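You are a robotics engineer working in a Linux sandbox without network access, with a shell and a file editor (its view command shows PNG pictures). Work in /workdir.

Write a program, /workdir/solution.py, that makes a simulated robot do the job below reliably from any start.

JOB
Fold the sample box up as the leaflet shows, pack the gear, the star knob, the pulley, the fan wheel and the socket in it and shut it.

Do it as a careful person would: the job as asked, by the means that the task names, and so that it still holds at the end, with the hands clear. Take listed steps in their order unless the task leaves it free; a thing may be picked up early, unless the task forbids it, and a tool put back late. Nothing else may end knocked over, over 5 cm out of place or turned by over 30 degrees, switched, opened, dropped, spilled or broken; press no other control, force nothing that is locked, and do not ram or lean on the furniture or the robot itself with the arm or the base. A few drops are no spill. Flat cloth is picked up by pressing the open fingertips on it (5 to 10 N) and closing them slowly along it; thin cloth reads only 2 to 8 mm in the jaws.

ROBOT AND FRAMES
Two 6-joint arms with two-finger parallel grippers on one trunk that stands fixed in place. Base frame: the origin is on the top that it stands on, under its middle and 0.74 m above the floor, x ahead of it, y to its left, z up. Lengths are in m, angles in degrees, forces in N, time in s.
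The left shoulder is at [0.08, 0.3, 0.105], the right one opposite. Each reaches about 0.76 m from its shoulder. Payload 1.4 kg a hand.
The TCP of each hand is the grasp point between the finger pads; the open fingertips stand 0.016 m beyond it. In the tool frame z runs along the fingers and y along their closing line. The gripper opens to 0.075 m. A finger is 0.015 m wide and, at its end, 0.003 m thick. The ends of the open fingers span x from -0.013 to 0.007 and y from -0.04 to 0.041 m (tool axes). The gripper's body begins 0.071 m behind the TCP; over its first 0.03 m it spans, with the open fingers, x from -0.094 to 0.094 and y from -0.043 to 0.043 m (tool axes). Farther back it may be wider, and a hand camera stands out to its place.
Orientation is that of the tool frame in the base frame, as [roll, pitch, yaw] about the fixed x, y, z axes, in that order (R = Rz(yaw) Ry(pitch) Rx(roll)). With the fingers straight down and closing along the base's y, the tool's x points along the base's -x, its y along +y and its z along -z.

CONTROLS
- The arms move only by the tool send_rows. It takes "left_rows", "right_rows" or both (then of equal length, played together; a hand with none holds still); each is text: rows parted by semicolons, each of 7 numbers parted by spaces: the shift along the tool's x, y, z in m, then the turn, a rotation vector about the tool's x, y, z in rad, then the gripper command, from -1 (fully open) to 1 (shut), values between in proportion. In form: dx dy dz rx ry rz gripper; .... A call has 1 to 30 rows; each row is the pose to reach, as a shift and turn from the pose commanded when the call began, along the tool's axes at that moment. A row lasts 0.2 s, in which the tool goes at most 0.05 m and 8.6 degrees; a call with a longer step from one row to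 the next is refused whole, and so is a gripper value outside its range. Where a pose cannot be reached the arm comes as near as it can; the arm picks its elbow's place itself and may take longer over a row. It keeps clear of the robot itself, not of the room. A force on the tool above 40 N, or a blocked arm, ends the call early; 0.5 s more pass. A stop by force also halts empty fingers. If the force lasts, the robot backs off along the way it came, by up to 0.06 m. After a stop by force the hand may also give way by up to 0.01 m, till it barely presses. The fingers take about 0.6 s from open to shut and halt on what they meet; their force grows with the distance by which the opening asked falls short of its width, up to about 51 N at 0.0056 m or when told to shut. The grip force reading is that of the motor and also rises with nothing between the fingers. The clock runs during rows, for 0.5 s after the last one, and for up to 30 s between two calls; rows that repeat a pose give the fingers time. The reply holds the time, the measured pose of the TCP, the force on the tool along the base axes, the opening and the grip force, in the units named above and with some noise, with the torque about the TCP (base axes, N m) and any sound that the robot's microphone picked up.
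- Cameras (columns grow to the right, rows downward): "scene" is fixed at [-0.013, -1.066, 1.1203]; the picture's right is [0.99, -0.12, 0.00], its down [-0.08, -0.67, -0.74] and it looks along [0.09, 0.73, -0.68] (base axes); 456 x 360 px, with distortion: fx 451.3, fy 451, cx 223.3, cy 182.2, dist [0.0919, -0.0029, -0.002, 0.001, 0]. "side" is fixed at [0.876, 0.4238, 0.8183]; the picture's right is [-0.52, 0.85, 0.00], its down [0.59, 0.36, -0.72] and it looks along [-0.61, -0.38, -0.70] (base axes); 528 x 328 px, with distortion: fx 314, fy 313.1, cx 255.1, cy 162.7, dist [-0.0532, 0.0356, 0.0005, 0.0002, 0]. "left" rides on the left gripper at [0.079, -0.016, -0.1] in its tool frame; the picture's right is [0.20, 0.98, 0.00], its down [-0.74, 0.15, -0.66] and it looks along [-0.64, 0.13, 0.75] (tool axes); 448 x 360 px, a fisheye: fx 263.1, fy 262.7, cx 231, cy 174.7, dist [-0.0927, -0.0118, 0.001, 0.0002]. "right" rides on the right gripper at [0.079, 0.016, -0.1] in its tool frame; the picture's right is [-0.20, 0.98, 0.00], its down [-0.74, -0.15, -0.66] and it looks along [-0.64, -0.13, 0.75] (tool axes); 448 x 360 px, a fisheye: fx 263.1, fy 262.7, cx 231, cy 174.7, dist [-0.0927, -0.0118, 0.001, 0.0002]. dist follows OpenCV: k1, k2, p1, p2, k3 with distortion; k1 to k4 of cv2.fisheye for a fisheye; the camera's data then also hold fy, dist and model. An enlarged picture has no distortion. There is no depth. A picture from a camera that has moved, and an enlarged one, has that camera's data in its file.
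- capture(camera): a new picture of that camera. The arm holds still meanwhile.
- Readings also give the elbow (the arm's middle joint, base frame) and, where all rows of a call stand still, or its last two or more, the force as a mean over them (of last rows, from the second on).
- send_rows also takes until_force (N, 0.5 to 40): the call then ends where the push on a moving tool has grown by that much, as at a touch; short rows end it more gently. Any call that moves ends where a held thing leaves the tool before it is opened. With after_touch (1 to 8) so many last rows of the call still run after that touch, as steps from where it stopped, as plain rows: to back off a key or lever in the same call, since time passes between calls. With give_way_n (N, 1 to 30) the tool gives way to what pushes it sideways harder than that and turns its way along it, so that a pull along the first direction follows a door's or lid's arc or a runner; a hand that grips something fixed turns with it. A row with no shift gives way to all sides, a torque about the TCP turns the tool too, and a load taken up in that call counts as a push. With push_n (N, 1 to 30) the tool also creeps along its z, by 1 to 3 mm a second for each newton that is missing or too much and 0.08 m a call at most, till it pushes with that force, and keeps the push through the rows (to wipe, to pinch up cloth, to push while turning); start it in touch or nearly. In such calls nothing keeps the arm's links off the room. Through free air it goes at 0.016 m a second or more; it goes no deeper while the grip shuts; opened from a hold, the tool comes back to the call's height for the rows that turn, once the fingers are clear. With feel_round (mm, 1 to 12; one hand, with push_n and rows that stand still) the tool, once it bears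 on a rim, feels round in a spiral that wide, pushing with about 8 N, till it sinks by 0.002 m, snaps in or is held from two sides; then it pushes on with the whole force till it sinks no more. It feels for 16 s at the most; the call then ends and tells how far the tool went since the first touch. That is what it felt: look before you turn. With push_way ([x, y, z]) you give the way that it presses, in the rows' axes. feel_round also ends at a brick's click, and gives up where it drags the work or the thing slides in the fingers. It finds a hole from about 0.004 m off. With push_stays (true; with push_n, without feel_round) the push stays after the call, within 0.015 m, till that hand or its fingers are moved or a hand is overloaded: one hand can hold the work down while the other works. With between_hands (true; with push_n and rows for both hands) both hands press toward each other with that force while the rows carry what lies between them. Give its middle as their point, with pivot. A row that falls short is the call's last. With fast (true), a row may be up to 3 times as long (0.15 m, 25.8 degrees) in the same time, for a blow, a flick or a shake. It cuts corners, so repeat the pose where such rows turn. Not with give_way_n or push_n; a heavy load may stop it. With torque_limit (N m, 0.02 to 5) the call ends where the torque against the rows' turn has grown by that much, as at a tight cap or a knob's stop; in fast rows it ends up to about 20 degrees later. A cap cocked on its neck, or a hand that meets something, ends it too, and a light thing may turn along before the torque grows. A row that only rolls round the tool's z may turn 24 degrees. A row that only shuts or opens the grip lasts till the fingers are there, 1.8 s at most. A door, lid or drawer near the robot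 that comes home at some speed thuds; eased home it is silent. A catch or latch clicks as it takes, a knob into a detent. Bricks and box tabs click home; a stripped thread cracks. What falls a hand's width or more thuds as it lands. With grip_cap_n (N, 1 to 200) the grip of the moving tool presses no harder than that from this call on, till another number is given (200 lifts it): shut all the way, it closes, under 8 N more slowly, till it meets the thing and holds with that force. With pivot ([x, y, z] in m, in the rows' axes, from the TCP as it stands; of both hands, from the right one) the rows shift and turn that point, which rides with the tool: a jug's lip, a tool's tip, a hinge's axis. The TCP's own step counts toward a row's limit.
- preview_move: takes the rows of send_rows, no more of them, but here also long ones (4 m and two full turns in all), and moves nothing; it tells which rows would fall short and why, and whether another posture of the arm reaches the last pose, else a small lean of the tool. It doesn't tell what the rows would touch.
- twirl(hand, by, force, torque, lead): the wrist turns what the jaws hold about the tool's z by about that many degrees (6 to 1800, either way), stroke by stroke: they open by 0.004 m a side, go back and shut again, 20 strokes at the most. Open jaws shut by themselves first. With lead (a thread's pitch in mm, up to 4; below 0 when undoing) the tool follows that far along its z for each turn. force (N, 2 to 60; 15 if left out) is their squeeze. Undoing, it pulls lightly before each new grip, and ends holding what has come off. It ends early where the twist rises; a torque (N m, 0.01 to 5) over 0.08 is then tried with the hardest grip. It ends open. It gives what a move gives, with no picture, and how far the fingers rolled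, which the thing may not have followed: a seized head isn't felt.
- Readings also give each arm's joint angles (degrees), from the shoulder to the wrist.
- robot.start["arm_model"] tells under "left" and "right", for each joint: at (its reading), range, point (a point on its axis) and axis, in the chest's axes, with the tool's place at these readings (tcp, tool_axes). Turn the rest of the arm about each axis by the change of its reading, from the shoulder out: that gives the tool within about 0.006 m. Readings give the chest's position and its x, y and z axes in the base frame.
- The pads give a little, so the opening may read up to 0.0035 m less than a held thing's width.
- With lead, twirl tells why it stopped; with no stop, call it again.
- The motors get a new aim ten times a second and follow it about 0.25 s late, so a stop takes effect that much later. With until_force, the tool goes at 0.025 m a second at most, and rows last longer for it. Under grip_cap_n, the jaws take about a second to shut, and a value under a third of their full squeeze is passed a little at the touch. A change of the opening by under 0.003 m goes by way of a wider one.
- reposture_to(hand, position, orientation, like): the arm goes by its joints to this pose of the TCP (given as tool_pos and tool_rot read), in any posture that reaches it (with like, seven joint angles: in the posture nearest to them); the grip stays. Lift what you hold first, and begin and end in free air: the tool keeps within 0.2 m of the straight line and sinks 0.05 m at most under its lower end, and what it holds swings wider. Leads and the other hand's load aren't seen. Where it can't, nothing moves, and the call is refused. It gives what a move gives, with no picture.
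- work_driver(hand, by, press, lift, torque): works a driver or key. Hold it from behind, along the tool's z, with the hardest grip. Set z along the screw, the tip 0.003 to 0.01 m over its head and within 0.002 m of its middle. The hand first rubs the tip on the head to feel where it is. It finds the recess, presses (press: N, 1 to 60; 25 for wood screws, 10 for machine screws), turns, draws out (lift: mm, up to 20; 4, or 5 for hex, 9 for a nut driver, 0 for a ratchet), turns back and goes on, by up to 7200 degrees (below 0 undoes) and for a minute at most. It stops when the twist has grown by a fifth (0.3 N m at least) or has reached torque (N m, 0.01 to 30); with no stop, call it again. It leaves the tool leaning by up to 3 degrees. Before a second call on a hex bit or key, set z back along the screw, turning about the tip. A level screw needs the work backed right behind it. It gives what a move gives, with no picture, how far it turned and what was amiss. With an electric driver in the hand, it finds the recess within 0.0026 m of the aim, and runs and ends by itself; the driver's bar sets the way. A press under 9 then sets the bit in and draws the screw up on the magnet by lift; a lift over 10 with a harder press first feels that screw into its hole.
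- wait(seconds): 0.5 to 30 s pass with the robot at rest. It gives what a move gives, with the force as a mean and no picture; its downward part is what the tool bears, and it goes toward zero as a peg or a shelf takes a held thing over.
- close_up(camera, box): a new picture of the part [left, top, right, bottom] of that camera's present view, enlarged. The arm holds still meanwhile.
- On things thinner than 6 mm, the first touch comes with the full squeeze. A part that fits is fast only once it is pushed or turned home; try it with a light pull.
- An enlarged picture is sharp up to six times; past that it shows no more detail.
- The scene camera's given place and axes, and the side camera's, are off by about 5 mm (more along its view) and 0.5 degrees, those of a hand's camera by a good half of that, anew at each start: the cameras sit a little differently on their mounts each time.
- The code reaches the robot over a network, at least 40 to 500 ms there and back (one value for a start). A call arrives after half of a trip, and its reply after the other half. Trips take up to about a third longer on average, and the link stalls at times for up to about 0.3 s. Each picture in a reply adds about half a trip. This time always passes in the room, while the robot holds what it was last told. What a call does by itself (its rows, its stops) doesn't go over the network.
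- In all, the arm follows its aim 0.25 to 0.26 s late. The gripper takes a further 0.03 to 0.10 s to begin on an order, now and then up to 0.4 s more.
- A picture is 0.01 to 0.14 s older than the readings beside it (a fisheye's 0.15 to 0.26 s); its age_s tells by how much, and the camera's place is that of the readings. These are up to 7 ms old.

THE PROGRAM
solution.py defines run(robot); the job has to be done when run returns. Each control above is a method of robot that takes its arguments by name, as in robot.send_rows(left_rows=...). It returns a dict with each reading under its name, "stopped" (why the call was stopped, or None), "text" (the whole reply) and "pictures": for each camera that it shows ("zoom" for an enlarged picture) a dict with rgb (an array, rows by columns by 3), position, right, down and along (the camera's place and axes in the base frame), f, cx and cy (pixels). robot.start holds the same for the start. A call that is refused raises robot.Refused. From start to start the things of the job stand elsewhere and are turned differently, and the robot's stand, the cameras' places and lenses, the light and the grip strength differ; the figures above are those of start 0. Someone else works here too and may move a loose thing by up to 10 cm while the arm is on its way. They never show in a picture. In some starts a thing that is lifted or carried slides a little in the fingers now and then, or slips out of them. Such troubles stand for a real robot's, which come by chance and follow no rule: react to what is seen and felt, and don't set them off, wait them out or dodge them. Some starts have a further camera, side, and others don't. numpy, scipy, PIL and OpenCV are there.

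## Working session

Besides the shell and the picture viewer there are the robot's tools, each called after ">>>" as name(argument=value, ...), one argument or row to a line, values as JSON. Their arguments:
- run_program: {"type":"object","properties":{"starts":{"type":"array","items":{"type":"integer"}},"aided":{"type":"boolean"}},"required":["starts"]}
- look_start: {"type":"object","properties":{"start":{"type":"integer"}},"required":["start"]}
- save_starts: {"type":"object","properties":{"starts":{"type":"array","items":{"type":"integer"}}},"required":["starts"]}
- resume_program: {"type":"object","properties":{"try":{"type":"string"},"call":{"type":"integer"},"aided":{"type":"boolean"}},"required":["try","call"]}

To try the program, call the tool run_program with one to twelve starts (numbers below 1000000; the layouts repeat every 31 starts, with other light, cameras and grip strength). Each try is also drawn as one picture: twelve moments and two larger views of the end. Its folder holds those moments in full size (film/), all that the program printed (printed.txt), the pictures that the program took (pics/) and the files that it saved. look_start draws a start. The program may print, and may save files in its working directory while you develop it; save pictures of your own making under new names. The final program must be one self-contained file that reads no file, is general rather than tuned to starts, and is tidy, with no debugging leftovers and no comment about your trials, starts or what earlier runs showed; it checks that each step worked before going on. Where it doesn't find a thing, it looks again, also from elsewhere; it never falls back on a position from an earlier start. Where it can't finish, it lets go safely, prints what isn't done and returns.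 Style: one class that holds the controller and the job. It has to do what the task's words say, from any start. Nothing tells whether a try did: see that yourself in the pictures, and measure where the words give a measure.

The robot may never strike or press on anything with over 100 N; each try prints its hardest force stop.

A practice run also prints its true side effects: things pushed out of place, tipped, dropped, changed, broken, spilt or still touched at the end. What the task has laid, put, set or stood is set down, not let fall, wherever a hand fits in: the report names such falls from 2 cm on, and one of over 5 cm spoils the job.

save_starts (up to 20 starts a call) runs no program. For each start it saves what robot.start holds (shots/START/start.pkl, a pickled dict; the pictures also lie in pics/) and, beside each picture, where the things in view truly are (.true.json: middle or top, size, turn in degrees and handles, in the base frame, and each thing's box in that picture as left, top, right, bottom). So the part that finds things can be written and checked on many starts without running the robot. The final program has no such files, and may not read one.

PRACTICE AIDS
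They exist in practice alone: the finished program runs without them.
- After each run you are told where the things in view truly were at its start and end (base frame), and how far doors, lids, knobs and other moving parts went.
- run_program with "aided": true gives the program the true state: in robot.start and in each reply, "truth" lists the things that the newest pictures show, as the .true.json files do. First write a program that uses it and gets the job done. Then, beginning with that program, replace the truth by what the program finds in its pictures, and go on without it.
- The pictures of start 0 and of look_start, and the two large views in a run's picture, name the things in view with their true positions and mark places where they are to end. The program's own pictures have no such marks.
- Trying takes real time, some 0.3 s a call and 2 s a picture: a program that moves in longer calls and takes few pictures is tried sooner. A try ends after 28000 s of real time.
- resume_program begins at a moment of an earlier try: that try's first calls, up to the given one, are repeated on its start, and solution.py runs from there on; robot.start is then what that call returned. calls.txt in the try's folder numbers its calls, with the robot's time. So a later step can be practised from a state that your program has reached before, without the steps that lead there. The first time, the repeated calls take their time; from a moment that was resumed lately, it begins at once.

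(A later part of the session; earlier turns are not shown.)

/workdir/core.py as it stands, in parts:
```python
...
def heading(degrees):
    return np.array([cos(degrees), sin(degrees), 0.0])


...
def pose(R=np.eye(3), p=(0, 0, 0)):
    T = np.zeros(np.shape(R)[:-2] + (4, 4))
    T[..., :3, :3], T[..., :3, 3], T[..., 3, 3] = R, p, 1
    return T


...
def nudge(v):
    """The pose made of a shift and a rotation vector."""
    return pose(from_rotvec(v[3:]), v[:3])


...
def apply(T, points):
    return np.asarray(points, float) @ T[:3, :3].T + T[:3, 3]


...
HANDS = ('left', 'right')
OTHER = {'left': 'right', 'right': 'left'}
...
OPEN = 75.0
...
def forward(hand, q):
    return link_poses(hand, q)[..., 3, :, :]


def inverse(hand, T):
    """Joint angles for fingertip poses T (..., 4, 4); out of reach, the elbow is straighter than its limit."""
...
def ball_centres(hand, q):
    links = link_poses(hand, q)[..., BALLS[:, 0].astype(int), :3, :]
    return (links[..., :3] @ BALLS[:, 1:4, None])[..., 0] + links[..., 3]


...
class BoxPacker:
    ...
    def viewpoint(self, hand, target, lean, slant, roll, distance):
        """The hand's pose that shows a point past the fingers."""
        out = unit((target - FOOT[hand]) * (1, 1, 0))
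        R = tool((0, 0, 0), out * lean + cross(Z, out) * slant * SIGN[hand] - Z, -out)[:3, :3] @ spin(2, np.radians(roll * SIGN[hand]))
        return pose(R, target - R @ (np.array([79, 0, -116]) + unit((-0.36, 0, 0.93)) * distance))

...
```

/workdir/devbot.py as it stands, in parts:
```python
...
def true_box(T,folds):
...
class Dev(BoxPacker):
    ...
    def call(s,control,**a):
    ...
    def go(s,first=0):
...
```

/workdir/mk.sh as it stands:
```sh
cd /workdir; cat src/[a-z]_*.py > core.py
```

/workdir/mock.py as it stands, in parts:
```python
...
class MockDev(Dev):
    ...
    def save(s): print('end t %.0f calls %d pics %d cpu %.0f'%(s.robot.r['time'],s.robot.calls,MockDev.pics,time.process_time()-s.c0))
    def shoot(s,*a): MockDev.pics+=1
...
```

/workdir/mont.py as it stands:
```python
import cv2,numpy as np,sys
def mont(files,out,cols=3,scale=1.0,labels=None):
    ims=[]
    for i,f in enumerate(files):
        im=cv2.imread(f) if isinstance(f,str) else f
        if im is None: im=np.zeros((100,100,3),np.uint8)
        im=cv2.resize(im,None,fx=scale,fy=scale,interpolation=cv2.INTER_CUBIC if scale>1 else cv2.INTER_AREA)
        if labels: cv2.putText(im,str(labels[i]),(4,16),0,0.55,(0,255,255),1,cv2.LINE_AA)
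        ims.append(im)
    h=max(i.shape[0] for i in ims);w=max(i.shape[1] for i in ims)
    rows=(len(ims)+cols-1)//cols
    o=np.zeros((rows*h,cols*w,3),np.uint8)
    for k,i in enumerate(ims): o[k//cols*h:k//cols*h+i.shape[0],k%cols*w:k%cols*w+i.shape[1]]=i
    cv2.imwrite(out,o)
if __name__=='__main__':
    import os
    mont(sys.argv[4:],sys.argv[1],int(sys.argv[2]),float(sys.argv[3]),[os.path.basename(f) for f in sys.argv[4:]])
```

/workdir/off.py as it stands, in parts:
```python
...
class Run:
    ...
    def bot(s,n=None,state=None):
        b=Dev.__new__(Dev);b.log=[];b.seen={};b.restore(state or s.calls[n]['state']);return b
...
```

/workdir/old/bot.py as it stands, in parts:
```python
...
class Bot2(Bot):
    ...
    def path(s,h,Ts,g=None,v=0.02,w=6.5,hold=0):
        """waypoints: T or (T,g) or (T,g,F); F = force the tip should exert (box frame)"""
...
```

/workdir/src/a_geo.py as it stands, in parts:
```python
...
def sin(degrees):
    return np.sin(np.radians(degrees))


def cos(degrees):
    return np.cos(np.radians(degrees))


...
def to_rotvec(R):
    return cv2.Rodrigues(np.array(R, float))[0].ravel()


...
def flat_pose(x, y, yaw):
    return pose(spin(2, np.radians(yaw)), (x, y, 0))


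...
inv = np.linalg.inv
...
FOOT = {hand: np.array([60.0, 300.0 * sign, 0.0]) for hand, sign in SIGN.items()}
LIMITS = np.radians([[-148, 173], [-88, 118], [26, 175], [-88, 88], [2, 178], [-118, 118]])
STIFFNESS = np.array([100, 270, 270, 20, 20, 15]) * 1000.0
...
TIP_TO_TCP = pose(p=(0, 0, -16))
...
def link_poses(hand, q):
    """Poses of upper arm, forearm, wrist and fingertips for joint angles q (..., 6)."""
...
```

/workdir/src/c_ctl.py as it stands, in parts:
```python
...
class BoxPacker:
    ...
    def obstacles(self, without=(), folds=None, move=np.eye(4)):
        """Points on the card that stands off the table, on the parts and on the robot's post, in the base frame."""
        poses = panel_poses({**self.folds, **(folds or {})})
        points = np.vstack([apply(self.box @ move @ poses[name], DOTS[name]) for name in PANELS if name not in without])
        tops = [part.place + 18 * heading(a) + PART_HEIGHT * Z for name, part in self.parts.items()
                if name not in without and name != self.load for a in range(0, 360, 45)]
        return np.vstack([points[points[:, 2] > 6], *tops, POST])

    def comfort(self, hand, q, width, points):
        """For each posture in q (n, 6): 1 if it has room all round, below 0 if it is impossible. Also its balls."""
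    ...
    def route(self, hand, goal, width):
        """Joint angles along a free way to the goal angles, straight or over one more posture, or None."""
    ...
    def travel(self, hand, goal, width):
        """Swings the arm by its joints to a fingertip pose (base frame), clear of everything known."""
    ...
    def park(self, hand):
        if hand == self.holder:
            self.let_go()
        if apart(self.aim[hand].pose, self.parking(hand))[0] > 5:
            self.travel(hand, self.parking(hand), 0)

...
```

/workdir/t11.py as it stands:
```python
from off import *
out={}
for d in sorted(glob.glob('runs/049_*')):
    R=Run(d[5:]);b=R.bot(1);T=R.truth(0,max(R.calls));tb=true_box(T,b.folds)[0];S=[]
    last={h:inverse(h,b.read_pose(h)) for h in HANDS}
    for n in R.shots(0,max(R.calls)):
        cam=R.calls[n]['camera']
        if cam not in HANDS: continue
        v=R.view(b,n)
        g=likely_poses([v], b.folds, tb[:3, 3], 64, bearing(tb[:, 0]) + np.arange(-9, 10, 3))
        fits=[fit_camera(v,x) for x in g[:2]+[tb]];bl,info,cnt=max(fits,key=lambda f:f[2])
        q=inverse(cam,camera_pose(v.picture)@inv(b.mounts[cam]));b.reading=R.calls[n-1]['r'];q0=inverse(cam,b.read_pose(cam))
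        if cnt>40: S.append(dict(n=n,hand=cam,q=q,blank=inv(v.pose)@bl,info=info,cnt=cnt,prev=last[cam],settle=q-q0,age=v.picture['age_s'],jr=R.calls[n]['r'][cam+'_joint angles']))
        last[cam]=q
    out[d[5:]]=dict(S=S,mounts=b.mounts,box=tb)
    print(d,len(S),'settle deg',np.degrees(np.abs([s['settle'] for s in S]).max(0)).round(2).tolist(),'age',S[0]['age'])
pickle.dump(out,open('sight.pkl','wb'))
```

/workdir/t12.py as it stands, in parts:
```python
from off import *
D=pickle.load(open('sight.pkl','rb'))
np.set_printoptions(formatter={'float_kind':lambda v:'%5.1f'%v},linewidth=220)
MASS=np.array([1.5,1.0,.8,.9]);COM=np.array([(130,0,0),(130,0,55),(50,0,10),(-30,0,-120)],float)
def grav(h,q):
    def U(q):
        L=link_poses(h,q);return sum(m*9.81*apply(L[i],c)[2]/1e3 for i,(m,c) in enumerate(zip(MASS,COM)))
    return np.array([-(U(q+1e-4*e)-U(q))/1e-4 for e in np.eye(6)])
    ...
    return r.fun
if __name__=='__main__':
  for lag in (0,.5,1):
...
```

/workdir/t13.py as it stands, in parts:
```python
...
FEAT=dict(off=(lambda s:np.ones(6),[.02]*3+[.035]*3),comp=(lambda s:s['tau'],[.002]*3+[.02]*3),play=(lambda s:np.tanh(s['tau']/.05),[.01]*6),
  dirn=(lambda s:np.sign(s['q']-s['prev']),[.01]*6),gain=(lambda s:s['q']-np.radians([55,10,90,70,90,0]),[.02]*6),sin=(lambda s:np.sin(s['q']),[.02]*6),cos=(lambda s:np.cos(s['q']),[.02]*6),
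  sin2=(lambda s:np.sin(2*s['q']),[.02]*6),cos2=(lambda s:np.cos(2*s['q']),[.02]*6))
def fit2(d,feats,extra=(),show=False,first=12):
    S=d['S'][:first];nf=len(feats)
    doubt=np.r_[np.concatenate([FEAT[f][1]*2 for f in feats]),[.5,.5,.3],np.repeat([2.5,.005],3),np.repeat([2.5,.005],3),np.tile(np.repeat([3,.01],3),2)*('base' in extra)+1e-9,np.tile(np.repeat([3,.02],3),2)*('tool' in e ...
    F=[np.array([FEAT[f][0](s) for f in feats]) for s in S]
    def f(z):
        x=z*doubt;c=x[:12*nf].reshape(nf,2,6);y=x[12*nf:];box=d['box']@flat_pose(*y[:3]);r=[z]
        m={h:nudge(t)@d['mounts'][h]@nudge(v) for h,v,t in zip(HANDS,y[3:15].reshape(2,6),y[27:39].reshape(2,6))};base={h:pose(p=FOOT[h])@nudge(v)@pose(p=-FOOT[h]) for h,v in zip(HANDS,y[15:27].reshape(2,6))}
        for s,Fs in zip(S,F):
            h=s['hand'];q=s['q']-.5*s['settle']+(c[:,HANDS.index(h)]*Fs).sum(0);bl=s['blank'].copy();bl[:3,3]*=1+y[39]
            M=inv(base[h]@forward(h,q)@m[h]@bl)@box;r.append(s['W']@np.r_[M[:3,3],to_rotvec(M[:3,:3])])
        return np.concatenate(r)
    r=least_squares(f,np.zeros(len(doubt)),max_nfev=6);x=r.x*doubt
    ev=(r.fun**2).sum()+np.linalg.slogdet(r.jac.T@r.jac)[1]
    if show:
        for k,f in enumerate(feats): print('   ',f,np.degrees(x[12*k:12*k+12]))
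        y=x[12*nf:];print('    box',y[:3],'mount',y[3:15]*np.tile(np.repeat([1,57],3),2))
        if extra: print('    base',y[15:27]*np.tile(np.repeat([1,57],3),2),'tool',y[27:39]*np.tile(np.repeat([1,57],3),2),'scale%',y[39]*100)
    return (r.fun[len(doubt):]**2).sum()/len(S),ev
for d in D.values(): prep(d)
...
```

```bash
cd /workdir; sed -i 's/np.tile(np.repeat(\[3,.01\],3),2)\*(.base. in extra)+1e-9/np.tile(np.repeat([12*("base" in extra),.01*("tilt" in extra)],3),2)+1e-9/' t13.py
python3 - <<'EOF'
s=open('/workdir/t13.py').read()
s=s.replace("    return (r.fun[len(doubt):]**2)","""        for k,h in enumerate(HANDS):
            q0=np.radians([.3,24.7,75,80,90,0]);s0=dict(q=q0,prev=q0,tau=grav(h,q0));c=x[:12*nf].reshape(nf,2,6)[:,k]
            T=pose(p=FOOT[h])@nudge(y[15:27].reshape(2,6)[k])@pose(p=-FOOT[h])@forward(h,q0+(c*np.array([FEAT[f][0](s0) for f in feats])).sum(0))@TIP_TO_TCP
            print('    home error',h,(T-forward(h,q0)@TIP_TO_TCP)[:3,3],end='')
        print()
    return (r.fun[len(doubt):]**2)""").replace("if extra: print('    base',y[15:27]*np.tile(np.repeat([1,57],3),2),'tool',y[27:39]*np.tile(np.repeat([1,57],3),2),'scale%',y[39]*100)","if extra: print('    base',y[15:27]*np.tile(np.repeat([1,57],3),2))")
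open('/workdir/t13.py','w').write(s)
EOF
cat > t14.py <<'EOF'
from t13 import *
for n,d in list(D.items())[:6]: print(n);fit2(d,['off'],('base',),True)
for feats,extra in [(['off'],('base',)),(['off'],('base','tilt')),(['off','comp'],('base',)),(['off','play'],('base',)),(['off','gain'],('base',)),(['off','comp','play'],('base',))]:
    r=np.array([fit2(d,feats,extra) for d in D.values()]);print(feats,extra,r[:,0],'evidence',r[:,1].round(),r[:,1].sum().round())
for n,d in list(D.items())[:6]: print(n);fit2(d,['off','comp'],('base',),True)
EOF
time python3 t14.py
```

```text
049_start31
    off [ -1.4  -0.7   2.5   2.0  -0.1  -1.0  -1.4   1.0  -1.0  -2.1  -2.1  -0.5]
    box [  0.0  -0.0   0.1] mount [ -0.5   1.3  -2.4   0.2  -0.1  -0.0   0.1  -2.5   0.0   0.1  -0.1  -0.1]
    base [ 12.2  -1.5   0.5   0.0  -0.0   0.0 -14.9   0.0  -1.8   0.0   0.0   0.0]
    home error left [ -6.1   7.3  -2.8]    home error right [ -1.7  -2.6  -5.2]
049_start33
    off [ -1.1  -0.0  -2.5  -3.5   0.3   0.6  -0.6  -0.1   1.0   0.8  -0.3  -4.4]
    box [  0.0  -0.0  -0.1] mount [ -3.2   0.7  -1.8   0.4   0.0   0.1   3.4  -0.2  -2.8  -0.2   0.1  -0.1]
    base [-29.6  -2.7  -9.9  -0.0   0.0  -0.0   3.3   4.2  -0.4   0.0   0.0   0.0]
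    home error left [ -5.2   4.6  -2.1]    home error right [ -3.7  -1.8  -2.6]
049_start34
    off [ -1.4  -1.0  -0.9   1.8   0.4   0.8  -0.7  -0.2   0.7   2.8   2.0   0.2]
    box [ -0.0   0.0  -0.1] mount [ -1.9   3.2   1.8   0.3  -0.2  -0.2   7.0   3.0  -0.5   0.4  -0.2  -0.4]
    base [ -4.1  -1.0 -12.8   0.0  -0.0   0.0   7.7   4.4  -6.4   0.0   0.0   0.0]
    home error left [ -8.8   8.0  -2.8]    home error right [ -6.8  -5.1  -5.3]
049_start38
    off [ -1.0  -0.1   0.8   1.7   1.2   0.5  -0.3   0.7  -0.3  -0.7   1.6  -0.1]
    box [ -0.0  -0.0  -0.0] mount [  0.1   3.0   5.7   0.1   0.0  -0.0   4.8   1.2  -5.1   0.1   0.2   0.0]
    base [  4.7  -0.1  -2.9   0.0   0.0   0.0  -6.7   3.5   1.2   0.0   0.0   0.0]
    home error left [ -5.6   8.8  -3.9]    home error right [ -2.6  -3.1  -2.0]
049_start49
    off [ -1.5  -0.2  -1.0   0.1  -0.4  -4.6  -0.7  -0.1  -1.0  -2.1   1.6   0.2]
    box [  0.1  -0.0  -0.0] mount [ -0.4   0.7   0.9  -0.1   0.2   0.3   5.2  -2.5   0.7  -0.1   0.0  -0.2]
    base [-11.8  -5.0  -8.2   0.0   0.0  -0.0 -19.4   5.2  -6.9   0.0   0.0   0.0]
    home error left [ -8.4   6.5  -3.5]    home error right [ -6.7  -3.7  -3.6]
049_start53
    off [ -1.3  -0.5  -1.8   3.3   3.0  -6.9  -0.5   0.3  -0.7  -3.0   1.1   1.4]
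    box [  0.0   0.0   0.0] mount [ -3.0   1.2   3.4   0.0  -0.1   0.2   1.6  -0.7  -0.5  -0.2   0.3   0.2]
    base [ -1.0 -14.0 -14.9   0.0   0.0   0.0 -22.4   3.5  -4.4   0.0   0.0   0.0]
    home error left [ -8.4   7.7  -2.8]    home error right [ -6.8  -1.6  -5.6]
['off'] ('base',) [  4.3   5.3   7.4   2.6   5.2   9.2   0.8   3.3] evidence [191.0 213.0 237.0 153.0 196.0 261.0  65.0 150.0] 1468.0
['off'] ('base', 'tilt') [  3.2   4.5   3.9   2.0   3.9   6.4   0.7   2.7] evidence [184.0 208.0 199.0 151.0 186.0 228.0  65.0 148.0] 1369.0
['off', 'comp'] ('base',) [  3.8   4.9   5.4   2.4   4.8   7.9   0.7   2.2] evidence [193.0 221.0 225.0 162.0 208.0 252.0  65.0 141.0] 1468.0
['off', 'play'] ('base',) [  3.7   5.0   6.0   2.3   4.5   8.1   0.8   1.3] evidence [193.0 220.0 231.0 160.0 202.0 254.0  67.0 135.0] 1462.0
['off', 'gain'] ('base',) [  2.5   4.2   4.9   1.6   3.7   5.8   0.2   1.7] evidence [193.0 230.0 236.0 170.0 216.0 240.0  65.0 145.0] 1495.0
['off', 'comp', 'play'] ('base',) [  3.2   4.8   4.9   2.1   4.4   7.5   0.7   1.1] evidence [194.0 228.0 230.0 168.0 214.0 254.0  66.0 136.0] 1492.0
049_start31
    off [ -1.2   0.3   1.5   1.7   0.1  -0.8  -1.2   0.8  -1.0  -2.1  -2.0  -0.4]
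    comp [  0.0  -0.0   0.1   0.3  -0.3   0.3   0.0   0.0   0.0  -0.0  -0.9  -0.1]
    box [  0.0  -0.0   0.1] mount [ -0.6  -1.0  -0.5   0.1  -0.1  -0.0  -0.1  -1.1  -1.1  -0.0  -0.2  -0.1]
    base [ 11.6   1.6   4.7  -0.0   0.0   0.0 -14.2   0.5  -3.8   0.0   0.0   0.0]
    home error left [ -3.6   9.2  -0.2]    home error right [ -1.6  -1.4  -7.4]
049_start33
    off [ -1.1  -0.8  -1.8  -3.5   0.3   0.7  -0.5  -0.0   0.6   0.7  -0.3  -4.2]
    comp [  0.0   0.1  -0.1   0.4   0.2   0.3  -0.0  -0.0   0.1   0.1  -0.4  -0.1]
    box [  0.0  -0.0  -0.1] mount [ -3.2   0.9  -2.2   0.3   0.0   0.1   3.3  -0.3  -2.3  -0.2   0.1  -0.1]
    base [-28.5  -3.5 -11.1   0.0  -0.0   0.0   3.8   3.4   0.5   0.0   0.0   0.0]
    home error left [ -5.5   3.3  -2.8]    home error right [ -2.7  -1.7  -2.3]
049_start34
    off [ -1.4   0.1  -0.4   0.4   0.4   0.8  -0.8   0.4   0.3   2.5   1.9   0.0]
    comp [ -0.0  -0.0  -0.0   0.3  -1.1   0.5   0.0  -0.0   0.0   0.3  -1.1   0.0]
    box [ -0.0  -0.0  -0.1] mount [ -2.4   2.0   3.4   0.2  -0.2  -0.1   6.7   3.2   0.3   0.4  -0.1  -0.4]
    base [ -6.7   2.8  -5.2   0.0   0.0   0.0   5.2   1.4  -5.8   0.0   0.0   0.0]
    home error left [ -7.4  11.8  -1.7]    home error right [ -6.8  -8.9  -5.3]
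049_start38
    off [ -0.9   0.4   0.7   1.5   1.2   0.6  -0.1   0.7  -0.7  -0.6   1.7   0.1]
    comp [  0.0  -0.0   0.0   0.0  -0.3   0.2  -0.0   0.0   0.0   0.4  -0.2  -0.1]
    box [ -0.0  -0.0  -0.0] mount [  0.2   2.5   6.2   0.1   0.0  -0.0   4.6   0.2  -3.8   0.1   0.2   0.0]
    base [  4.4   1.1  -1.3  -0.0  -0.0   0.0  -6.4   2.4   1.9   0.0   0.0   0.0]
    home error left [ -4.8   9.7  -3.2]    home error right [ -1.6  -3.0  -0.7]
049_start49
    off [ -1.4   0.1  -1.0  -0.1  -0.5  -4.5  -0.8  -0.5  -0.9  -1.8   1.6   0.2]
    comp [ -0.0  -0.0  -0.0   0.3  -0.2   0.2  -0.0   0.0  -0.0   0.1   0.3   0.5]
    box [  0.1  -0.0  -0.0] mount [ -0.3  -0.1   1.8  -0.2   0.3   0.4   5.2  -2.5   0.7  -0.1   0.1  -0.1]
    base [-11.7  -3.4  -6.5   0.0   0.0   0.0 -19.0   6.2  -8.1   0.0   0.0   0.0]
    home error left [ -7.2   7.3  -2.8]    home error right [ -7.3  -2.8  -3.4]
049_start53
    off [ -1.3   0.3  -0.9   1.9   2.9  -6.8  -0.5  -0.4  -0.3  -2.3   0.8   1.4]
    comp [  0.0  -0.0  -0.0   0.3  -1.0   0.4   0.0   0.0  -0.0  -0.8  -0.1  -0.1]
    box [  0.0  -0.0   0.0] mount [ -3.3   0.5   4.0  -0.1  -0.0   0.3   0.4  -1.1  -1.5  -0.0   0.0   0.1]
    base [ -2.3 -11.4  -8.1   0.0  -0.0   0.0 -22.0   5.8  -5.1   0.0   0.0   0.0]
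    home error left [ -6.8   9.6  -2.9]    home error right [ -9.8   1.4  -5.4]
real	0m23.648s
user	0m23.599s
sys	0m0.044s
```

```bash
cd /workdir
cat > solution.py <<'EOF'
import sys;sys.path.insert(0,'/workdir')
from devbot import *
def run(robot):
    b=Dev(robot);b.box=true_box(b.seen,b.folds)[0];rng=np.random.default_rng(int(b.box[0,3]))
    try:
        for hand in HANDS:
            b.park(OTHER[hand]);k=0
            while k<26:
                target=apply(b.box,(rng.uniform(-40,40),rng.uniform(-90,120),0))
                goal=b.viewpoint(hand,target,rng.uniform(-.1,1.),rng.uniform(-.9,.9),rng.uniform(-110,110),rng.uniform(230,340));q=inverse(hand,goal)
                if goal[2,3]>60 and b.comfort(hand,q[None],OPEN,b.obstacles())[0]>0.4 and b.route(hand,q,OPEN):
                    b.travel(hand,goal,OPEN);b.call('wait',seconds=1.);b.shoot(hand);k+=1
        b.park('right');b.shoot('scene');b.shoot('side') if 'side' in b.fixed else 0
    finally: b.save()
EOF
```

```text
(no output)
```

>>> run_program(
  starts=[33,49,53,34],
  aided=true,
)

```text
start 33: the program ran to its end; ended at 264 s after 161 calls; force stops 0; side effects: none; picture: runs/050_start33/film.png
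truly, at the start (base frame, m): sample box middle [0.229, 0.063, 0.002], turned 39.0 degrees; gear middle [0.513, 0.158, 0.017], turned 45.0 degrees; sample box inside top [0.227, 0.065, 0.003], turned 39.0 degrees; star knob middle [0.57, 0.215, 0.017], turned 45.0 degrees; pulley middle [0.458, 0.213, 0.017], turned 45.0 degrees; fan wheel middle [0.514, 0.27, 0.017], turned 45.0 degrees; socket middle [0.403, 0.268, 0.017], turned 45.0 degrees; sample board middle [0.49, 0.237, 0.004], turned 45.0 degrees; sample box right back ear middle [0.251, 0.209, 0.002], turned to 0.0 degrees (shut 90.0, open 0.0); sample box right side middle [0.313, 0.132, 0.002], turned to 0.0 degrees (shut 90.0, open 0.0); sample box right lid wing middle [0.182, 0.278, 0.002], turned to 0.0 degrees (shut 90.0, open 0.0); sample box right front ear middle [0.377, 0.053, 0.002], turned to -0.0 degrees (shut 90.0, open 0.0); sample box inner wall middle [0.323, -0.054, 0.002], turned to 0.0 degrees (shut 90.0, open 0.0); sample box back wall middle [0.166, 0.141, 0.002], turned to -0.0 degrees (shut 90.0, open 0.0); sample box wall top middle [0.307, -0.034, 0.002], turned to -0.0 degrees (shut 90.0, open 0.0); sample box left front ear middle [0.208, -0.084, 0.002], turned to -0.0 degrees (shut 90.0, open 0.0)
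truly, at the end (base frame, m): sample box middle [0.229, 0.063, 0.002], turned 39.0 degrees; gear middle [0.513, 0.158, 0.017], turned 45.0 degrees; sample box inside top [0.227, 0.065, 0.003], turned 39.0 degrees; star knob middle [0.57, 0.215, 0.017], turned 45.0 degrees; pulley middle [0.458, 0.213, 0.017], turned 45.0 degrees; fan wheel middle [0.514, 0.27, 0.017], turned 45.0 degrees; socket middle [0.403, 0.268, 0.017], turned 45.0 degrees; sample box right lid wing middle [0.182, 0.278, 0.002], turned to 0.0 degrees (shut 90.0, open 0.0); sample box right back ear middle [0.251, 0.209, 0.002], turned to 0.0 degrees (shut 90.0, open 0.0); sample board middle [0.49, 0.237, 0.004], turned 45.0 degrees; sample box right side middle [0.313, 0.132, 0.002], turned to 0.0 degrees (shut 90.0, open 0.0); sample box lid middle [0.107, 0.214, 0.002], turned to 0.0 degrees (shut 90.0, open 0.0); sample box back wall middle [0.166, 0.141, 0.002], turned to -0.0 degrees (shut 90.0, open 0.0); sample box lid flap middle [0.05, 0.283, 0.002], turned to 0.0 degrees (shut 90.0, open 0.0); sample box left front ear middle [0.208, -0.084, 0.002], turned to -0.0 degrees (shut 90.0, open 0.0); sample box inner wall middle [0.323, -0.054, 0.002], turned to 0.0 degrees (shut 90.0, open 0.0)
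truly, parts that move: sample box right back ear turns from 90 (shut) to 0 (open) degrees: 0 at the start, 0 to 0 on the way, 0 at the end; sample box right side turns from 90 (shut) to 0 (open) degrees: 0 at the start, 0 to 0 on the way, 0 at the end; sample box right lid wing turns from 90 (shut) to 0 (open) degrees: 0 at the start, 0 to 0 on the way, 0 at the end; sample box right front ear turns from 90 (shut) to 0 (open) degrees: -0 at the start, -0 to -0 on the way, -0 at the end; sample box inner wall turns from 90 (shut) to 0 (open) degrees: 0 at the start, 0 to 0 on the way, 0 at the end; sample box back wall turns from 90 (shut) to 0 (open) degrees: -0 at the start, -0 to -0 on the way, -0 at the end; sample box wall top turns from 90 (shut) to 0 (open) degrees: -0 at the start, -0 to -0 on the way, -0 at the end; sample box left front ear turns from 90 (shut) to 0 (open) degrees: -0 at the start, -0 to -0 on the way, -0 at the end
end n 161 t 264 real 287 cpu 2

start 49: the program ran to its end; ended at 304 s after 161 calls; force stops 0; side effects: none; picture: runs/050_start49/film.png
truly, at the start (base frame, m): sample box middle [0.227, 0.026, 0.002], turned 13.0 degrees; gear middle [0.428, 0.408, 0.017], turned -109.0 degrees; sample box inside top [0.227, 0.028, 0.003], turned 13.0 degrees; star knob middle [0.402, 0.332, 0.017], turned -109.0 degrees; pulley middle [0.502, 0.383, 0.017], turned -109.0 degrees; fan wheel middle [0.476, 0.307, 0.017], turned -109.0 degrees; socket middle [0.576, 0.357, 0.017], turned -109.0 degrees; sample board middle [0.483, 0.347, 0.004], turned -109.0 degrees; sample box right lid wing middle [0.28, 0.239, 0.002], turned to 0.0 degrees (shut 90.0, open 0.0); sample box right back ear middle [0.311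, 0.147, 0.002], turned to 0.0 degrees (shut 90.0, open 0.0); sample box inner wall middle [0.262, -0.121, 0.002], turned to 0.0 degrees (shut 90.0, open 0.0); sample box lid middle [0.184, 0.214, 0.002], turned to 0.0 degrees (shut 90.0, open 0.0); sample box lid flap middle [0.163, 0.301, 0.002], turned to 0.0 degrees (shut 90.0, open 0.0); sample box wall top middle [0.256, -0.096, 0.002], turned to -0.0 degrees (shut 90.0, open 0.0); sample box right front ear middle [0.357, -0.049, 0.002], turned to -0.0 degrees (shut 90.0, open 0.0); sample box right side middle [0.334, 0.051, 0.002], turned to 0.0 degrees (shut 90.0, open 0.0)
truly, at the end (base frame, m): sample box middle [0.227, 0.026, 0.002], turned 13.0 degrees; gear middle [0.428, 0.408, 0.017], turned -109.0 degrees; sample box inside top [0.227, 0.028, 0.003], turned 13.0 degrees; star knob middle [0.402, 0.332, 0.017], turned -109.0 degrees; pulley middle [0.502, 0.383, 0.017], turned -109.0 degrees; fan wheel middle [0.476, 0.307, 0.017], turned -109.0 degrees; socket middle [0.576, 0.357, 0.017], turned -109.0 degrees; sample box right lid wing middle [0.28, 0.239, 0.002], turned to 0.0 degrees (shut 90.0, open 0.0); sample board middle [0.483, 0.347, 0.004], turned -109.0 degrees; sample box lid flap middle [0.163, 0.301, 0.002], turned to 0.0 degrees (shut 90.0, open 0.0); sample box lid middle [0.184, 0.214, 0.002], turned to 0.0 degrees (shut 90.0, open 0.0); sample box right back ear middle [0.311, 0.147, 0.002], turned to 0.0 degrees (shut 90.0, open 0.0); sample box inner wall middle [0.262, -0.121, 0.002], turned to 0.0 degrees (shut 90.0, open 0.0); sample box back wall middle [0.205, 0.123, 0.002], turned to -0.0 degrees (shut 90.0, open 0.0); sample box wall top middle [0.256, -0.096, 0.002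], turned to -0.0 degrees (shut 90.0, open 0.0); sample box left lid wing middle [0.086, 0.194, 0.002], turned to 0.0 degrees (shut 90.0, open 0.0)
truly, parts that move: sample box right lid wing turns from 90 (shut) to 0 (open) degrees: 0 at the start, 0 to 0 on the way, 0 at the end; sample box right back ear turns from 90 (shut) to 0 (open) degrees: 0 at the start, 0 to 0 on the way, 0 at the end; sample box inner wall turns from 90 (shut) to 0 (open) degrees: 0 at the start, 0 to 0 on the way, 0 at the end; sample box lid turns from 90 (shut) to 0 (open) degrees: 0 at the start, 0 to 0 on the way, 0 at the end; sample box lid flap turns from 90 (shut) to 0 (open) degrees: 0 at the start, 0 to 0 on the way, 0 at the end; sample box wall top turns from 90 (shut) to 0 (open) degrees: -0 at the start, -0 to -0 on the way, -0 at the end; sample box right front ear turns from 90 (shut) to 0 (open) degrees: -0 at the start, -0 to -0 on the way, -0 at the end; sample box right side turns from 90 (shut) to 0 (open) degrees: 0 at the start, 0 to 0 on the way, 0 at the end
end n 161 t 303 real 310 cpu 2

start 53: the program crashed; ended at 36 s after 17 calls; force stops 0; side effects: none; picture: runs/050_start53/film.png
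truly, at the start (base frame, m): sample box middle [0.248, 0.058, 0.002], turned 24.0 degrees; gear middle [0.548, 0.373, 0.017], turned 134.0 degrees; sample box inside top [0.248, 0.06, 0.003], turned 24.0 degrees; star knob middle [0.492, 0.43, 0.017], turned 134.0 degrees; pulley middle [0.492, 0.318, 0.017], turned 134.0 degrees; fan wheel middle [0.436, 0.375, 0.017], turned 134.0 degrees; socket middle [0.436, 0.264, 0.017], turned 134.0 degrees; sample box lid flap middle [0.132, 0.316, 0.002], turned to 0.0 degrees (shut 90.0, open 0.0); sample box inner wall middle [0.31, -0.079, 0.002], turned to 0.0 degrees (shut 90.0, open 0.0); sample box wall top middle [0.3, -0.056, 0.002], turned to -0.0 degrees (shut 90.0, open 0.0); sample box right lid wing middle [0.258, 0.278, 0.002], turned to 0.0 degrees (shut 90.0, open 0.0); sample box front wall middle [0.289, -0.032, 0.002], turned to -0.0 degrees (shut 90.0, open 0.0); sample box lid middle [0.169, 0.234, 0.002], turned to 0.0 degrees (shut 90.0, open 0.0); sample box left front ear middle [0.191, -0.079, 0.002], turned to -0.0 degrees (shut 90.0, open 0.0); sample box right front ear middle [0.389, 0.01, 0.002], turned to -0.0 degrees (shut 90.0, open 0.0); sample box left lid wing middle [0.077, 0.196, 0.002], turned to 0.0 degrees (shut 90.0, open 0.0)
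truly, at the end (base frame, m): sample box middle [0.248, 0.058, 0.002], turned 24.0 degrees; gear middle [0.548, 0.373, 0.017], turned 134.0 degrees; sample box inside top [0.248, 0.06, 0.003], turned 24.0 degrees; star knob middle [0.492, 0.43, 0.017], turned 134.0 degrees; pulley middle [0.492, 0.318, 0.017], turned 134.0 degrees; fan wheel middle [0.436, 0.375, 0.017], turned 134.0 degrees; socket middle [0.436, 0.264, 0.017], turned 134.0 degrees; sample box back wall middle [0.207, 0.149, 0.002], turned to -0.0 degrees (shut 90.0, open 0.0); sample box right back ear middle [0.307, 0.193, 0.002], turned to 0.0 degrees (shut 90.0, open 0.0); sample box lid middle [0.169, 0.234, 0.002], turned to 0.0 degrees (shut 90.0, open 0.0); sample box left back ear middle [0.108, 0.103, 0.002], turned to 0.0 degrees (shut 90.0, open 0.0); sample box right side middle [0.348, 0.103, 0.002], turned to 0.0 degrees (shut 90.0, open 0.0); sample box right lid wing middle [0.258, 0.278, 0.002], turned to 0.0 degrees (shut 90.0, open 0.0); sample box left side middle [0.149, 0.013, 0.002], turned to 0.0 degrees (shut 90.0, open 0.0); sample box left lid wing middle [0.077, 0.196, 0.002], turned to 0.0 degrees (shut 90.0, open 0.0); sample box front wall middle [0.289, -0.032, 0.002], turned to -0.0 degrees (shut 90.0, open 0.0)
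truly, parts that move: sample box lid flap turns from 90 (shut) to 0 (open) degrees: 0 at the start, 0 to 0 on the way, 0 at the end; sample box inner wall turns from 90 (shut) to 0 (open) degrees: 0 at the start, 0 to 0 on the way, 0 at the end; sample box wall top turns from 90 (shut) to 0 (open) degrees: -0 at the start, -0 to -0 on the way, -0 at the end; sample box right lid wing turns from 90 (shut) to 0 (open) degrees: 0 at the start, 0 to 0 on the way, 0 at the end; sample box front wall turns from 90 (shut) to 0 (open) degrees: -0 at the start, -0 to -0 on the way, -0 at the end; sample box lid turns from 90 (shut) to 0 (open) degrees: 0 at the start, 0 to 0 on the way, 0 at the end; sample box left front ear turns from 90 (shut) to 0 (open) degrees: -0 at the start, -0 to -0 on the way, -0 at the end; sample box right front ear turns from 90 (shut) to 0 (open) degrees: -0 at the start, -0 to -0 on the way, -0 at the end
  >> 17 the left forearm leant on something, up to 40 N
  >> 17 hardest press of base, trunk or arm so far: 37 N
  >> 17 stopped in row 18 (left hand): the arm was blocked (forearm on something outside); the commanded pose is now the measured one
end n 17 t 36 real 38 cpu 0
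Traceback (most recent call last):
  File "solution.py", line 12, in run
    b.travel(hand,goal,OPEN);b.call('wait',seconds=1.);b.shoot(hand);k+=1
    ~~~~~~~~^^^^^^^^^^^^^^^^
  File "/workdir/core.py", line 818, in travel
    self.send(hand, rows + rows[-1:], grip_cap_n=CARRY_GRIP if self.load else 200)
    ~~~~~~~~~^^^^^^^^^^^^^^^^^^^^^^^^^^^^^^^^^^^^^^^^^^^^^^^^^^^^^^^^^^^^^^^^^^^^^
  File "/workdir/core.py", line 719, in send
    raise Trouble(f'the {hand} arm was stopped: {reply["stopped"] or "out of reach"}')
core.Trouble: the left arm was stopped: stopped in row 18 (left hand): the arm was blocked (forearm on something outside); the commanded pose is now the measured one

start 34: the program crashed; ended at 52 s after 26 calls; force stops 0; side effects: none; picture: runs/050_start34/film.png
truly, at the start (base frame, m): sample box middle [0.214, 0.042, 0.002], turned 62.0 degrees; gear middle [0.636, 0.298, 0.017], turned 138.0 degrees; sample box inside top [0.213, 0.042, 0.003], turned 62.0 degrees; star knob middle [0.576, 0.351, 0.017], turned 138.0 degrees; pulley middle [0.584, 0.24, 0.017], turned 138.0 degrees; fan wheel middle [0.524, 0.293, 0.017], turned 138.0 degrees; socket middle [0.531, 0.182, 0.017], turned 138.0 degrees; sample board middle [0.558, 0.271, 0.004], turned 138.0 degrees; sample box right side middle [0.266, 0.138, 0.002], turned to 0.0 degrees (shut 90.0, open 0.0); sample box right front ear middle [0.356, 0.09, 0.002], turned to -0.0 degrees (shut 90.0, open 0.0); sample box left front ear middle [0.253, -0.103, 0.002], turned to -0.0 degrees (shut 90.0, open 0.0); sample box right back ear middle [0.179, 0.184, 0.002], turned to 0.0 degrees (shut 90.0, open 0.0); sample box inner wall middle [0.347, -0.029, 0.002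], turned to 0.0 degrees (shut 90.0, open 0.0); sample box wall top middle [0.325, -0.017, 0.002], turned to -0.0 degrees (shut 90.0, open 0.0); sample box front wall middle [0.302, -0.005, 0.002], turned to -0.0 degrees (shut 90.0, open 0.0); sample box right lid wing middle [0.088, 0.221, 0.002], turned to 0.0 degrees (shut 90.0, open 0.0)
truly, at the end (base frame, m): sample box middle [0.214, 0.042, 0.002], turned 62.0 degrees; gear middle [0.636, 0.298, 0.017], turned 138.0 degrees; sample box inside top [0.213, 0.042, 0.003], turned 62.0 degrees; star knob middle [0.576, 0.351, 0.017], turned 138.0 degrees; pulley middle [0.584, 0.24, 0.017], turned 138.0 degrees; fan wheel middle [0.524, 0.293, 0.017], turned 138.0 degrees; socket middle [0.531, 0.182, 0.017], turned 138.0 degrees; sample box right back ear middle [0.179, 0.184, 0.002], turned to 0.0 degrees (shut 90.0, open 0.0); sample box back wall middle [0.127, 0.088, 0.002], turned to -0.0 degrees (shut 90.0, open 0.0); sample box right side middle [0.266, 0.138, 0.002], turned to 0.0 degrees (shut 90.0, open 0.0); sample box right lid wing middle [0.088, 0.221, 0.002], turned to 0.0 degrees (shut 90.0, open 0.0); sample box lid middle [0.044, 0.133, 0.002], turned to 0.0 degrees (shut 90.0, open 0.0); sample box right front ear middle [0.356, 0.09, 0.002], turned to -0.0 degrees (shut 90.0, open 0.0); sample box front wall middle [0.302, -0.005, 0.002], turned to -0.0 degrees (shut 90.0, open 0.0); sample box left back ear middle [0.076, -0.008, 0.002], turned to 0.0 degrees (shut 90.0, open 0.0); sample box left side middle [0.163, -0.055, 0.002], turned to 0.0 degrees (shut 90.0, open 0.0)
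truly, parts that move: sample box right side turns from 90 (shut) to 0 (open) degrees: 0 at the start, 0 to 0 on the way, 0 at the end; sample box right front ear turns from 90 (shut) to 0 (open) degrees: -0 at the start, -0 to -0 on the way, -0 at the end; sample box left front ear turns from 90 (shut) to 0 (open) degrees: -0 at the start, -0 to -0 on the way, -0 at the end; sample box right back ear turns from 90 (shut) to 0 (open) degrees: 0 at the start, 0 to 0 on the way, 0 at the end; sample box inner wall turns from 90 (shut) to 0 (open) degrees: 0 at the start, 0 to 0 on the way, 0 at the end; sample box wall top turns from 90 (shut) to 0 (open) degrees: -0 at the start, -0 to -0 on the way, -0 at the end; sample box front wall turns from 90 (shut) to 0 (open) degrees: -0 at the start, -0 to -0 on the way, -0 at the end; sample box right lid wing turns from 90 (shut) to 0 (open) degrees: 0 at the start, 0 to 0 on the way, 0 at the end
  >> 26 the left upper arm leant on something, up to 84 N
  >> 26 hardest press of base, trunk or arm so far: 83 N
  >> 26 stopped in row 12 (left hand): the arm was blocked (upper arm on something outside); the commanded pose is now the measured one
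end n 26 t 52 real 57 cpu 0
Traceback (most recent call last):
  File "solution.py", line 12, in run
    b.travel(hand,goal,OPEN);b.call('wait',seconds=1.);b.shoot(hand);k+=1
    ~~~~~~~~^^^^^^^^^^^^^^^^
  File "/workdir/core.py", line 818, in travel
    self.send(hand, rows + rows[-1:], grip_cap_n=CARRY_GRIP if self.load else 200)
    ~~~~~~~~~^^^^^^^^^^^^^^^^^^^^^^^^^^^^^^^^^^^^^^^^^^^^^^^^^^^^^^^^^^^^^^^^^^^^^
  File "/workdir/core.py", line 719, in send
    raise Trouble(f'the {hand} arm was stopped: {reply["stopped"] or "out of reach"}')
core.Trouble: the left arm was stopped: stopped in row 12 (left hand): the arm was blocked (upper arm on something outside); the commanded pose is now the measured one
```

```bash
cd /workdir; python3 - <<'EOF'
from off import *
for n in ('050_start53','050_start34'):
    R=Run(n);k=max(R.calls);r=R.calls[k]['r'];print(r['left_joint angles'],r['left_elbow'],R.calls[k-3]['r']['left_joint angles'])
    b=R.bot(k);q=np.radians(np.delete(r['left_joint angles'],2));c=ball_centres('left',q);d=c@heading(135)+RADII;print(d.max(),BALLS[d.argmax()],c[d.argmax()])
for n in ('050_start33','050_start49'):
    R=Run(n);print([int(max(ball_centres('left',np.radians(np.delete(l['r']['left_joint angles'],2)))@heading(135)+RADII)) for l in R.calls.values() if l['control']=='wait'][:26])
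EOF
ls runs/050_start34/film; python3 mont.py v/a.png 2 1 $(ls runs/050_start34/film/* | tail -2) $(ls runs/050_start53/film/* | tail -2)
```

```text
[59.6, -55.0, 0.0, 139.1, 39.4, 100.0, -34.6] [-0.0389, 0.4648, 0.2591] [63.1, -37.5, 0.0, 141.9, 37.8, 105.6, 72.1]
404.6244936283949 [0.0 264 0.0 0.0 45] [-39 469 257]
[38.2, -50.2, 0.0, 127.2, 44.7, 63.6, -23.2] [-0.0826, 0.411, 0.2745] [13.2, -28.7, 0.0, 127.6, 63.3, 55.3, 3.3]
396.2463837176205 [0.0 264 0.0 0.0 45] [-84 413 274]
[279, 197, 349, 282, 242, 283, 322, 197, 289, 346, 199, 228, 215, 340, 358, 276, 272, 305, 198, 342, 196, 197, 246, 328, 252, 275]
[194, 195, 319, 303, 260, 306, 391, 247, 269, 197, 240, 214, 334, 328, 329, 245, 289, 236, 235, 199, 194, 216, 233, 195, 196, 313]
00_0s.png
01_6s.png
02_13s.png
03_13s.png
04_19s.png
05_25s.png
06_31s.png
07_38s.png
08_44s.png
09_44s.png
10_52s.png
11_52s.png
```

View /workdir/v/a.png

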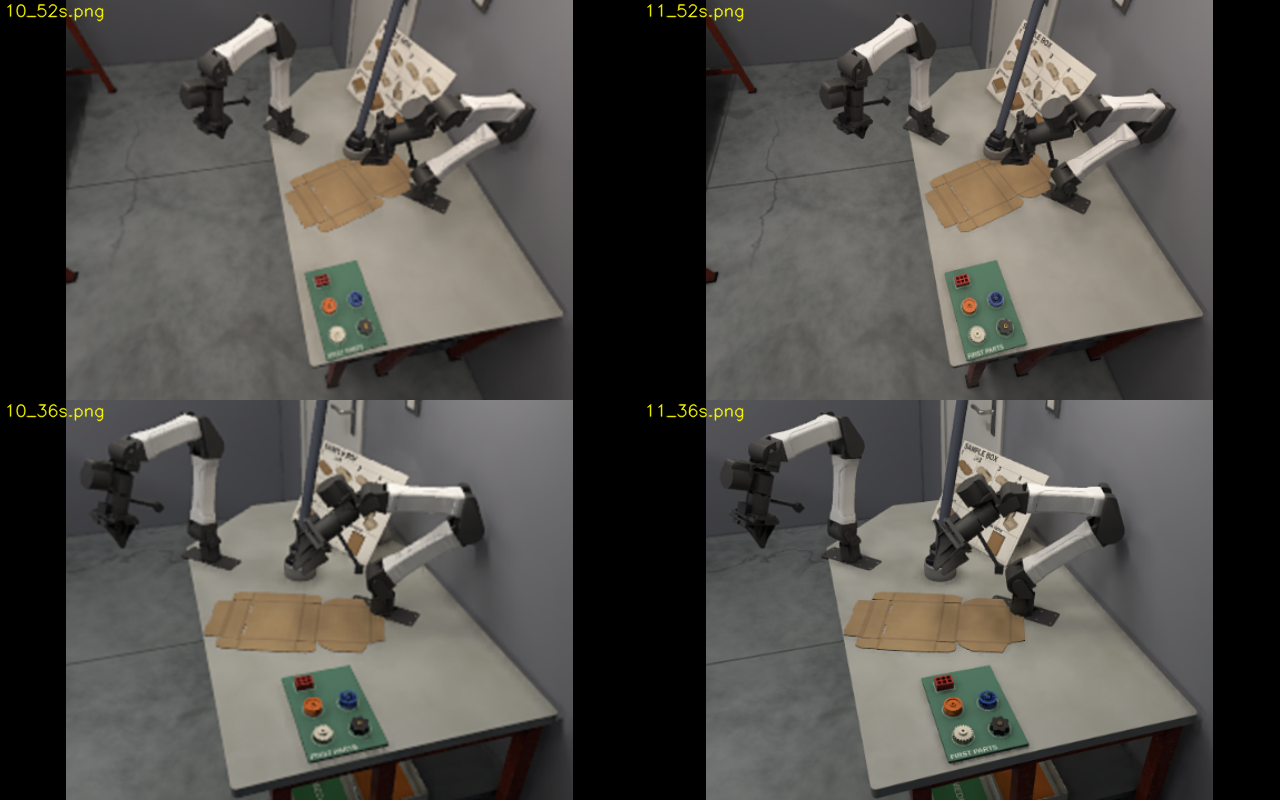

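```bash
cd /workdir; sed -i 's/\[-88, 118\], \[26/[-38, 118], [26/' src/a_geo.py; sh mk.sh
sed -i "s/runs\/049_\*/runs\/050_*/; s/sight.pkl/sight2.pkl/" t11.py; python3 t11.py
cat > t16.py <<'EOF'
from t12 import grav
from off import *
np.set_printoptions(formatter={'float_kind':lambda v:'%5.2f'%v},linewidth=220)
D=pickle.load(open('sight2.pkl','rb'));D={k:d for k,d in D.items() if len(d['S'])>20}
q0=np.radians([.3,24.7,75,80,90,0])
FEAT=dict(comp=(lambda s:s['tau'],[.002]*3+[.02]*3),play=(lambda s:np.tanh(s['tau']/.05),[.01]*6),
  dirn=(lambda s:np.tanh((s['q']-s['prev'])/.03),[.01]*6),gain=(lambda s:s['q']-q0,[.02]*6),sin=(lambda s:np.sin(s['q'])-np.sin(q0),[.02]*6),cos=(lambda s:np.cos(s['q'])-np.cos(q0),[.02]*6))
def fk(h,q,links):
    "forward with a small error transform after each link"
    L=link_poses(h,q);T=pose(p=FOOT[h])@nudge(links[0])@pose(p=-FOOT[h])
    for k in range(3): T=T@L[k]@nudge(links[k+1])@inv(L[k])
    return T@L[3]
def fit(d,h,feats,base=(12,1e-9),link=(1e-9,1e-9),show=False):
    S=[s for s in d['S'] if s['hand']==h];nf=len(feats)
    for s in S:
        s['tau']=grav(h,s['q']);s['W']=np.linalg.cholesky(inv(4*inv(s['info']+np.diag(np.repeat([1e-3,10],3)))+np.diag(np.repeat([.3,.001],3)**2))).T
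    doubt=np.r_[[.02]*3+[.04]*3,[.3,.3,.2],np.repeat([2.5,.005],3),np.repeat(base,3),np.tile(np.repeat(link,3),3),np.concatenate([FEAT[f][1] for f in feats]+[[]])]
    F=[np.array([FEAT[f][0](s) for f in feats]).reshape(-1,6) for s in S]
    def f(z,raw=False):
        x=z*doubt;box=d['box']@flat_pose(*x[6:9]);m=d['mounts'][h]@nudge(x[9:15]);links=x[15:39].reshape(4,6);c=x[39:].reshape(-1,6);r=[z]
        for s,Fs in zip(S,F):
            M=inv(fk(h,s['q']+x[:6]+(c*Fs).sum(0),links)@m@s['blank'])@box;v=np.r_[M[:3,3],to_rotvec(M[:3,:3])];r.append(v*np.repeat([1,57],3) if raw else s['W']@v)
        return np.concatenate(r)
    r=least_squares(f,np.zeros(len(doubt)),max_nfev=8,loss='soft_l1',f_scale=2.5);x=r.x*doubt;res=f(r.x,True)[len(doubt):].reshape(-1,6)
    if show:
        u=np.repeat([1,57.3],3);print('  ',h,'off',np.degrees(x[:6]),'mount',x[9:15]*u,'base',x[15:21]*u,'home',(fk(h,q0+x[:6],x[15:39].reshape(4,6))@TIP_TO_TCP-forward(h,q0)@TIP_TO_TCP)[:3,3])
        for k,n in enumerate(feats): print('       ',n,np.degrees(x[39+6*k:45+6*k]))
        if link[0]>.1: print(x[21:39].reshape(3,6)*u)
        print('        rms',np.median(abs(res),0)*1.48)
    return 2*r.cost+np.linalg.slogdet(r.jac.T@r.jac)[1]
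if __name__=='__main__':
  for a in [([],),([],(12,.01)),(['comp'],),(['play'],),(['dirn'],),(['gain'],),(['sin','cos'],),([],(12,.01),(2,.005)),(['comp','dirn'],),(['comp','dirn','play'],),(['comp','dirn'],(12,.01))]:
    r=np.array([fit(d,h,*a) for d in D.values() for h in HANDS]);print(a,r.round(),r.sum().round())
  for d in D.values():
    for h in HANDS: fit(d,h,['comp','dirn'],(12,.01),show=True)
EOF
time python3 t16.py
```

```text
runs/050_start33 52 settle deg [0.81, 0.43, 0.45, 0.39, 0.43, 0.77] age 0.17
runs/050_start34 8 settle deg [0.64, 0.53, 0.46, 0.31, 0.34, 0.68] age 0.199
runs/050_start49 52 settle deg [0.5, 0.64, 0.69, 0.56, 0.27, 0.48] age 0.178
runs/050_start53 5 settle deg [0.39, 0.21, 0.13, 0.56, 0.13, 0.42] age 0.219
([],) [760.00 489.00 483.00 476.00] 2207.0
([], (12, 0.01)) [738.00 297.00 383.00 524.00] 1941.0
(['comp'],) [851.00 452.00 425.00 386.00] 2113.0
(['play'],) [885.00 499.00 420.00 572.00] 2376.0
(['dirn'],) [816.00 476.00 482.00 540.00] 2313.0
(['gain'],) [1137.00 409.00 432.00 499.00] 2477.0
(['sin', 'cos'],) [1135.00 408.00 417.00 519.00] 2478.0
([], (12, 0.01), (2, 0.005)) [720.00 286.00 390.00 409.00] 1805.0
(['comp', 'dirn'],) [872.00 570.00 448.00 447.00] 2338.0
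(['comp', 'dirn', 'play'],) [830.00 628.00 407.00 416.00] 2281.0
(['comp', 'dirn'], (12, 0.01)) [808.00 497.00 360.00 354.00] 2019.0
   left off [-0.18 -0.03 -0.90 -5.25 -0.09  1.40] mount [-0.13 -1.57 -2.70  0.08  0.02  0.00] base [-24.39 -0.01 -0.88  0.23 -0.23  0.04] home [ 0.83 -0.57  1.53]
        comp [ 0.00  0.07 -0.04  0.10  0.38 -0.10]
        dirn [-0.06  0.03 -0.02 -0.05 -0.02 -0.01]
        rms [ 1.25  1.30  1.67  0.33  0.55  0.43]
   right off [ 0.00 -0.03  0.12  0.69 -0.61 -4.05] mount [ 1.12 -0.04 -0.26 -0.02  0.10 -0.04] base [ 4.53 -0.89 -1.97 -0.11 -0.25  0.00] home [ 0.72 -2.03 -0.28]
        comp [ 0.00 -0.01  0.02  0.60 -0.00  0.00]
        dirn [-0.07  0.02 -0.03  0.01  0.09  0.05]
        rms [ 0.84  1.35  0.94  0.23  0.42  0.30]
   left off [-0.27  0.01  0.02 -1.00 -0.98 -3.62] mount [ 2.93  0.14 -0.24 -0.27 -0.06 -0.09] base [-4.12 -0.63 -3.01  0.28 -0.91  0.07] home [-1.88  0.70  1.59]
        comp [-0.00  0.06 -0.04  0.30  0.16  0.08]
        dirn [-0.03  0.06  0.03 -0.03 -0.02 -0.08]
        rms [ 0.98  1.43  1.12  0.22  0.38  0.25]
   right off [ 0.09 -0.59  0.11 -3.29  1.29  1.09] mount [ 3.47 -1.39  0.45  0.05  0.13  0.00] base [-14.29  2.79 -2.33 -0.41 -0.63  0.02] home [-2.39  1.56  2.45]
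        comp [-0.00  0.05  0.00 -0.00  0.17  0.14]
        dirn [-0.08  0.04  0.01 -0.02  0.01 -0.01]
        rms [ 0.72  0.83  0.85  0.20  0.31  0.15]
real	0m54.900s
user	0m54.868s
sys	0m0.020s
```

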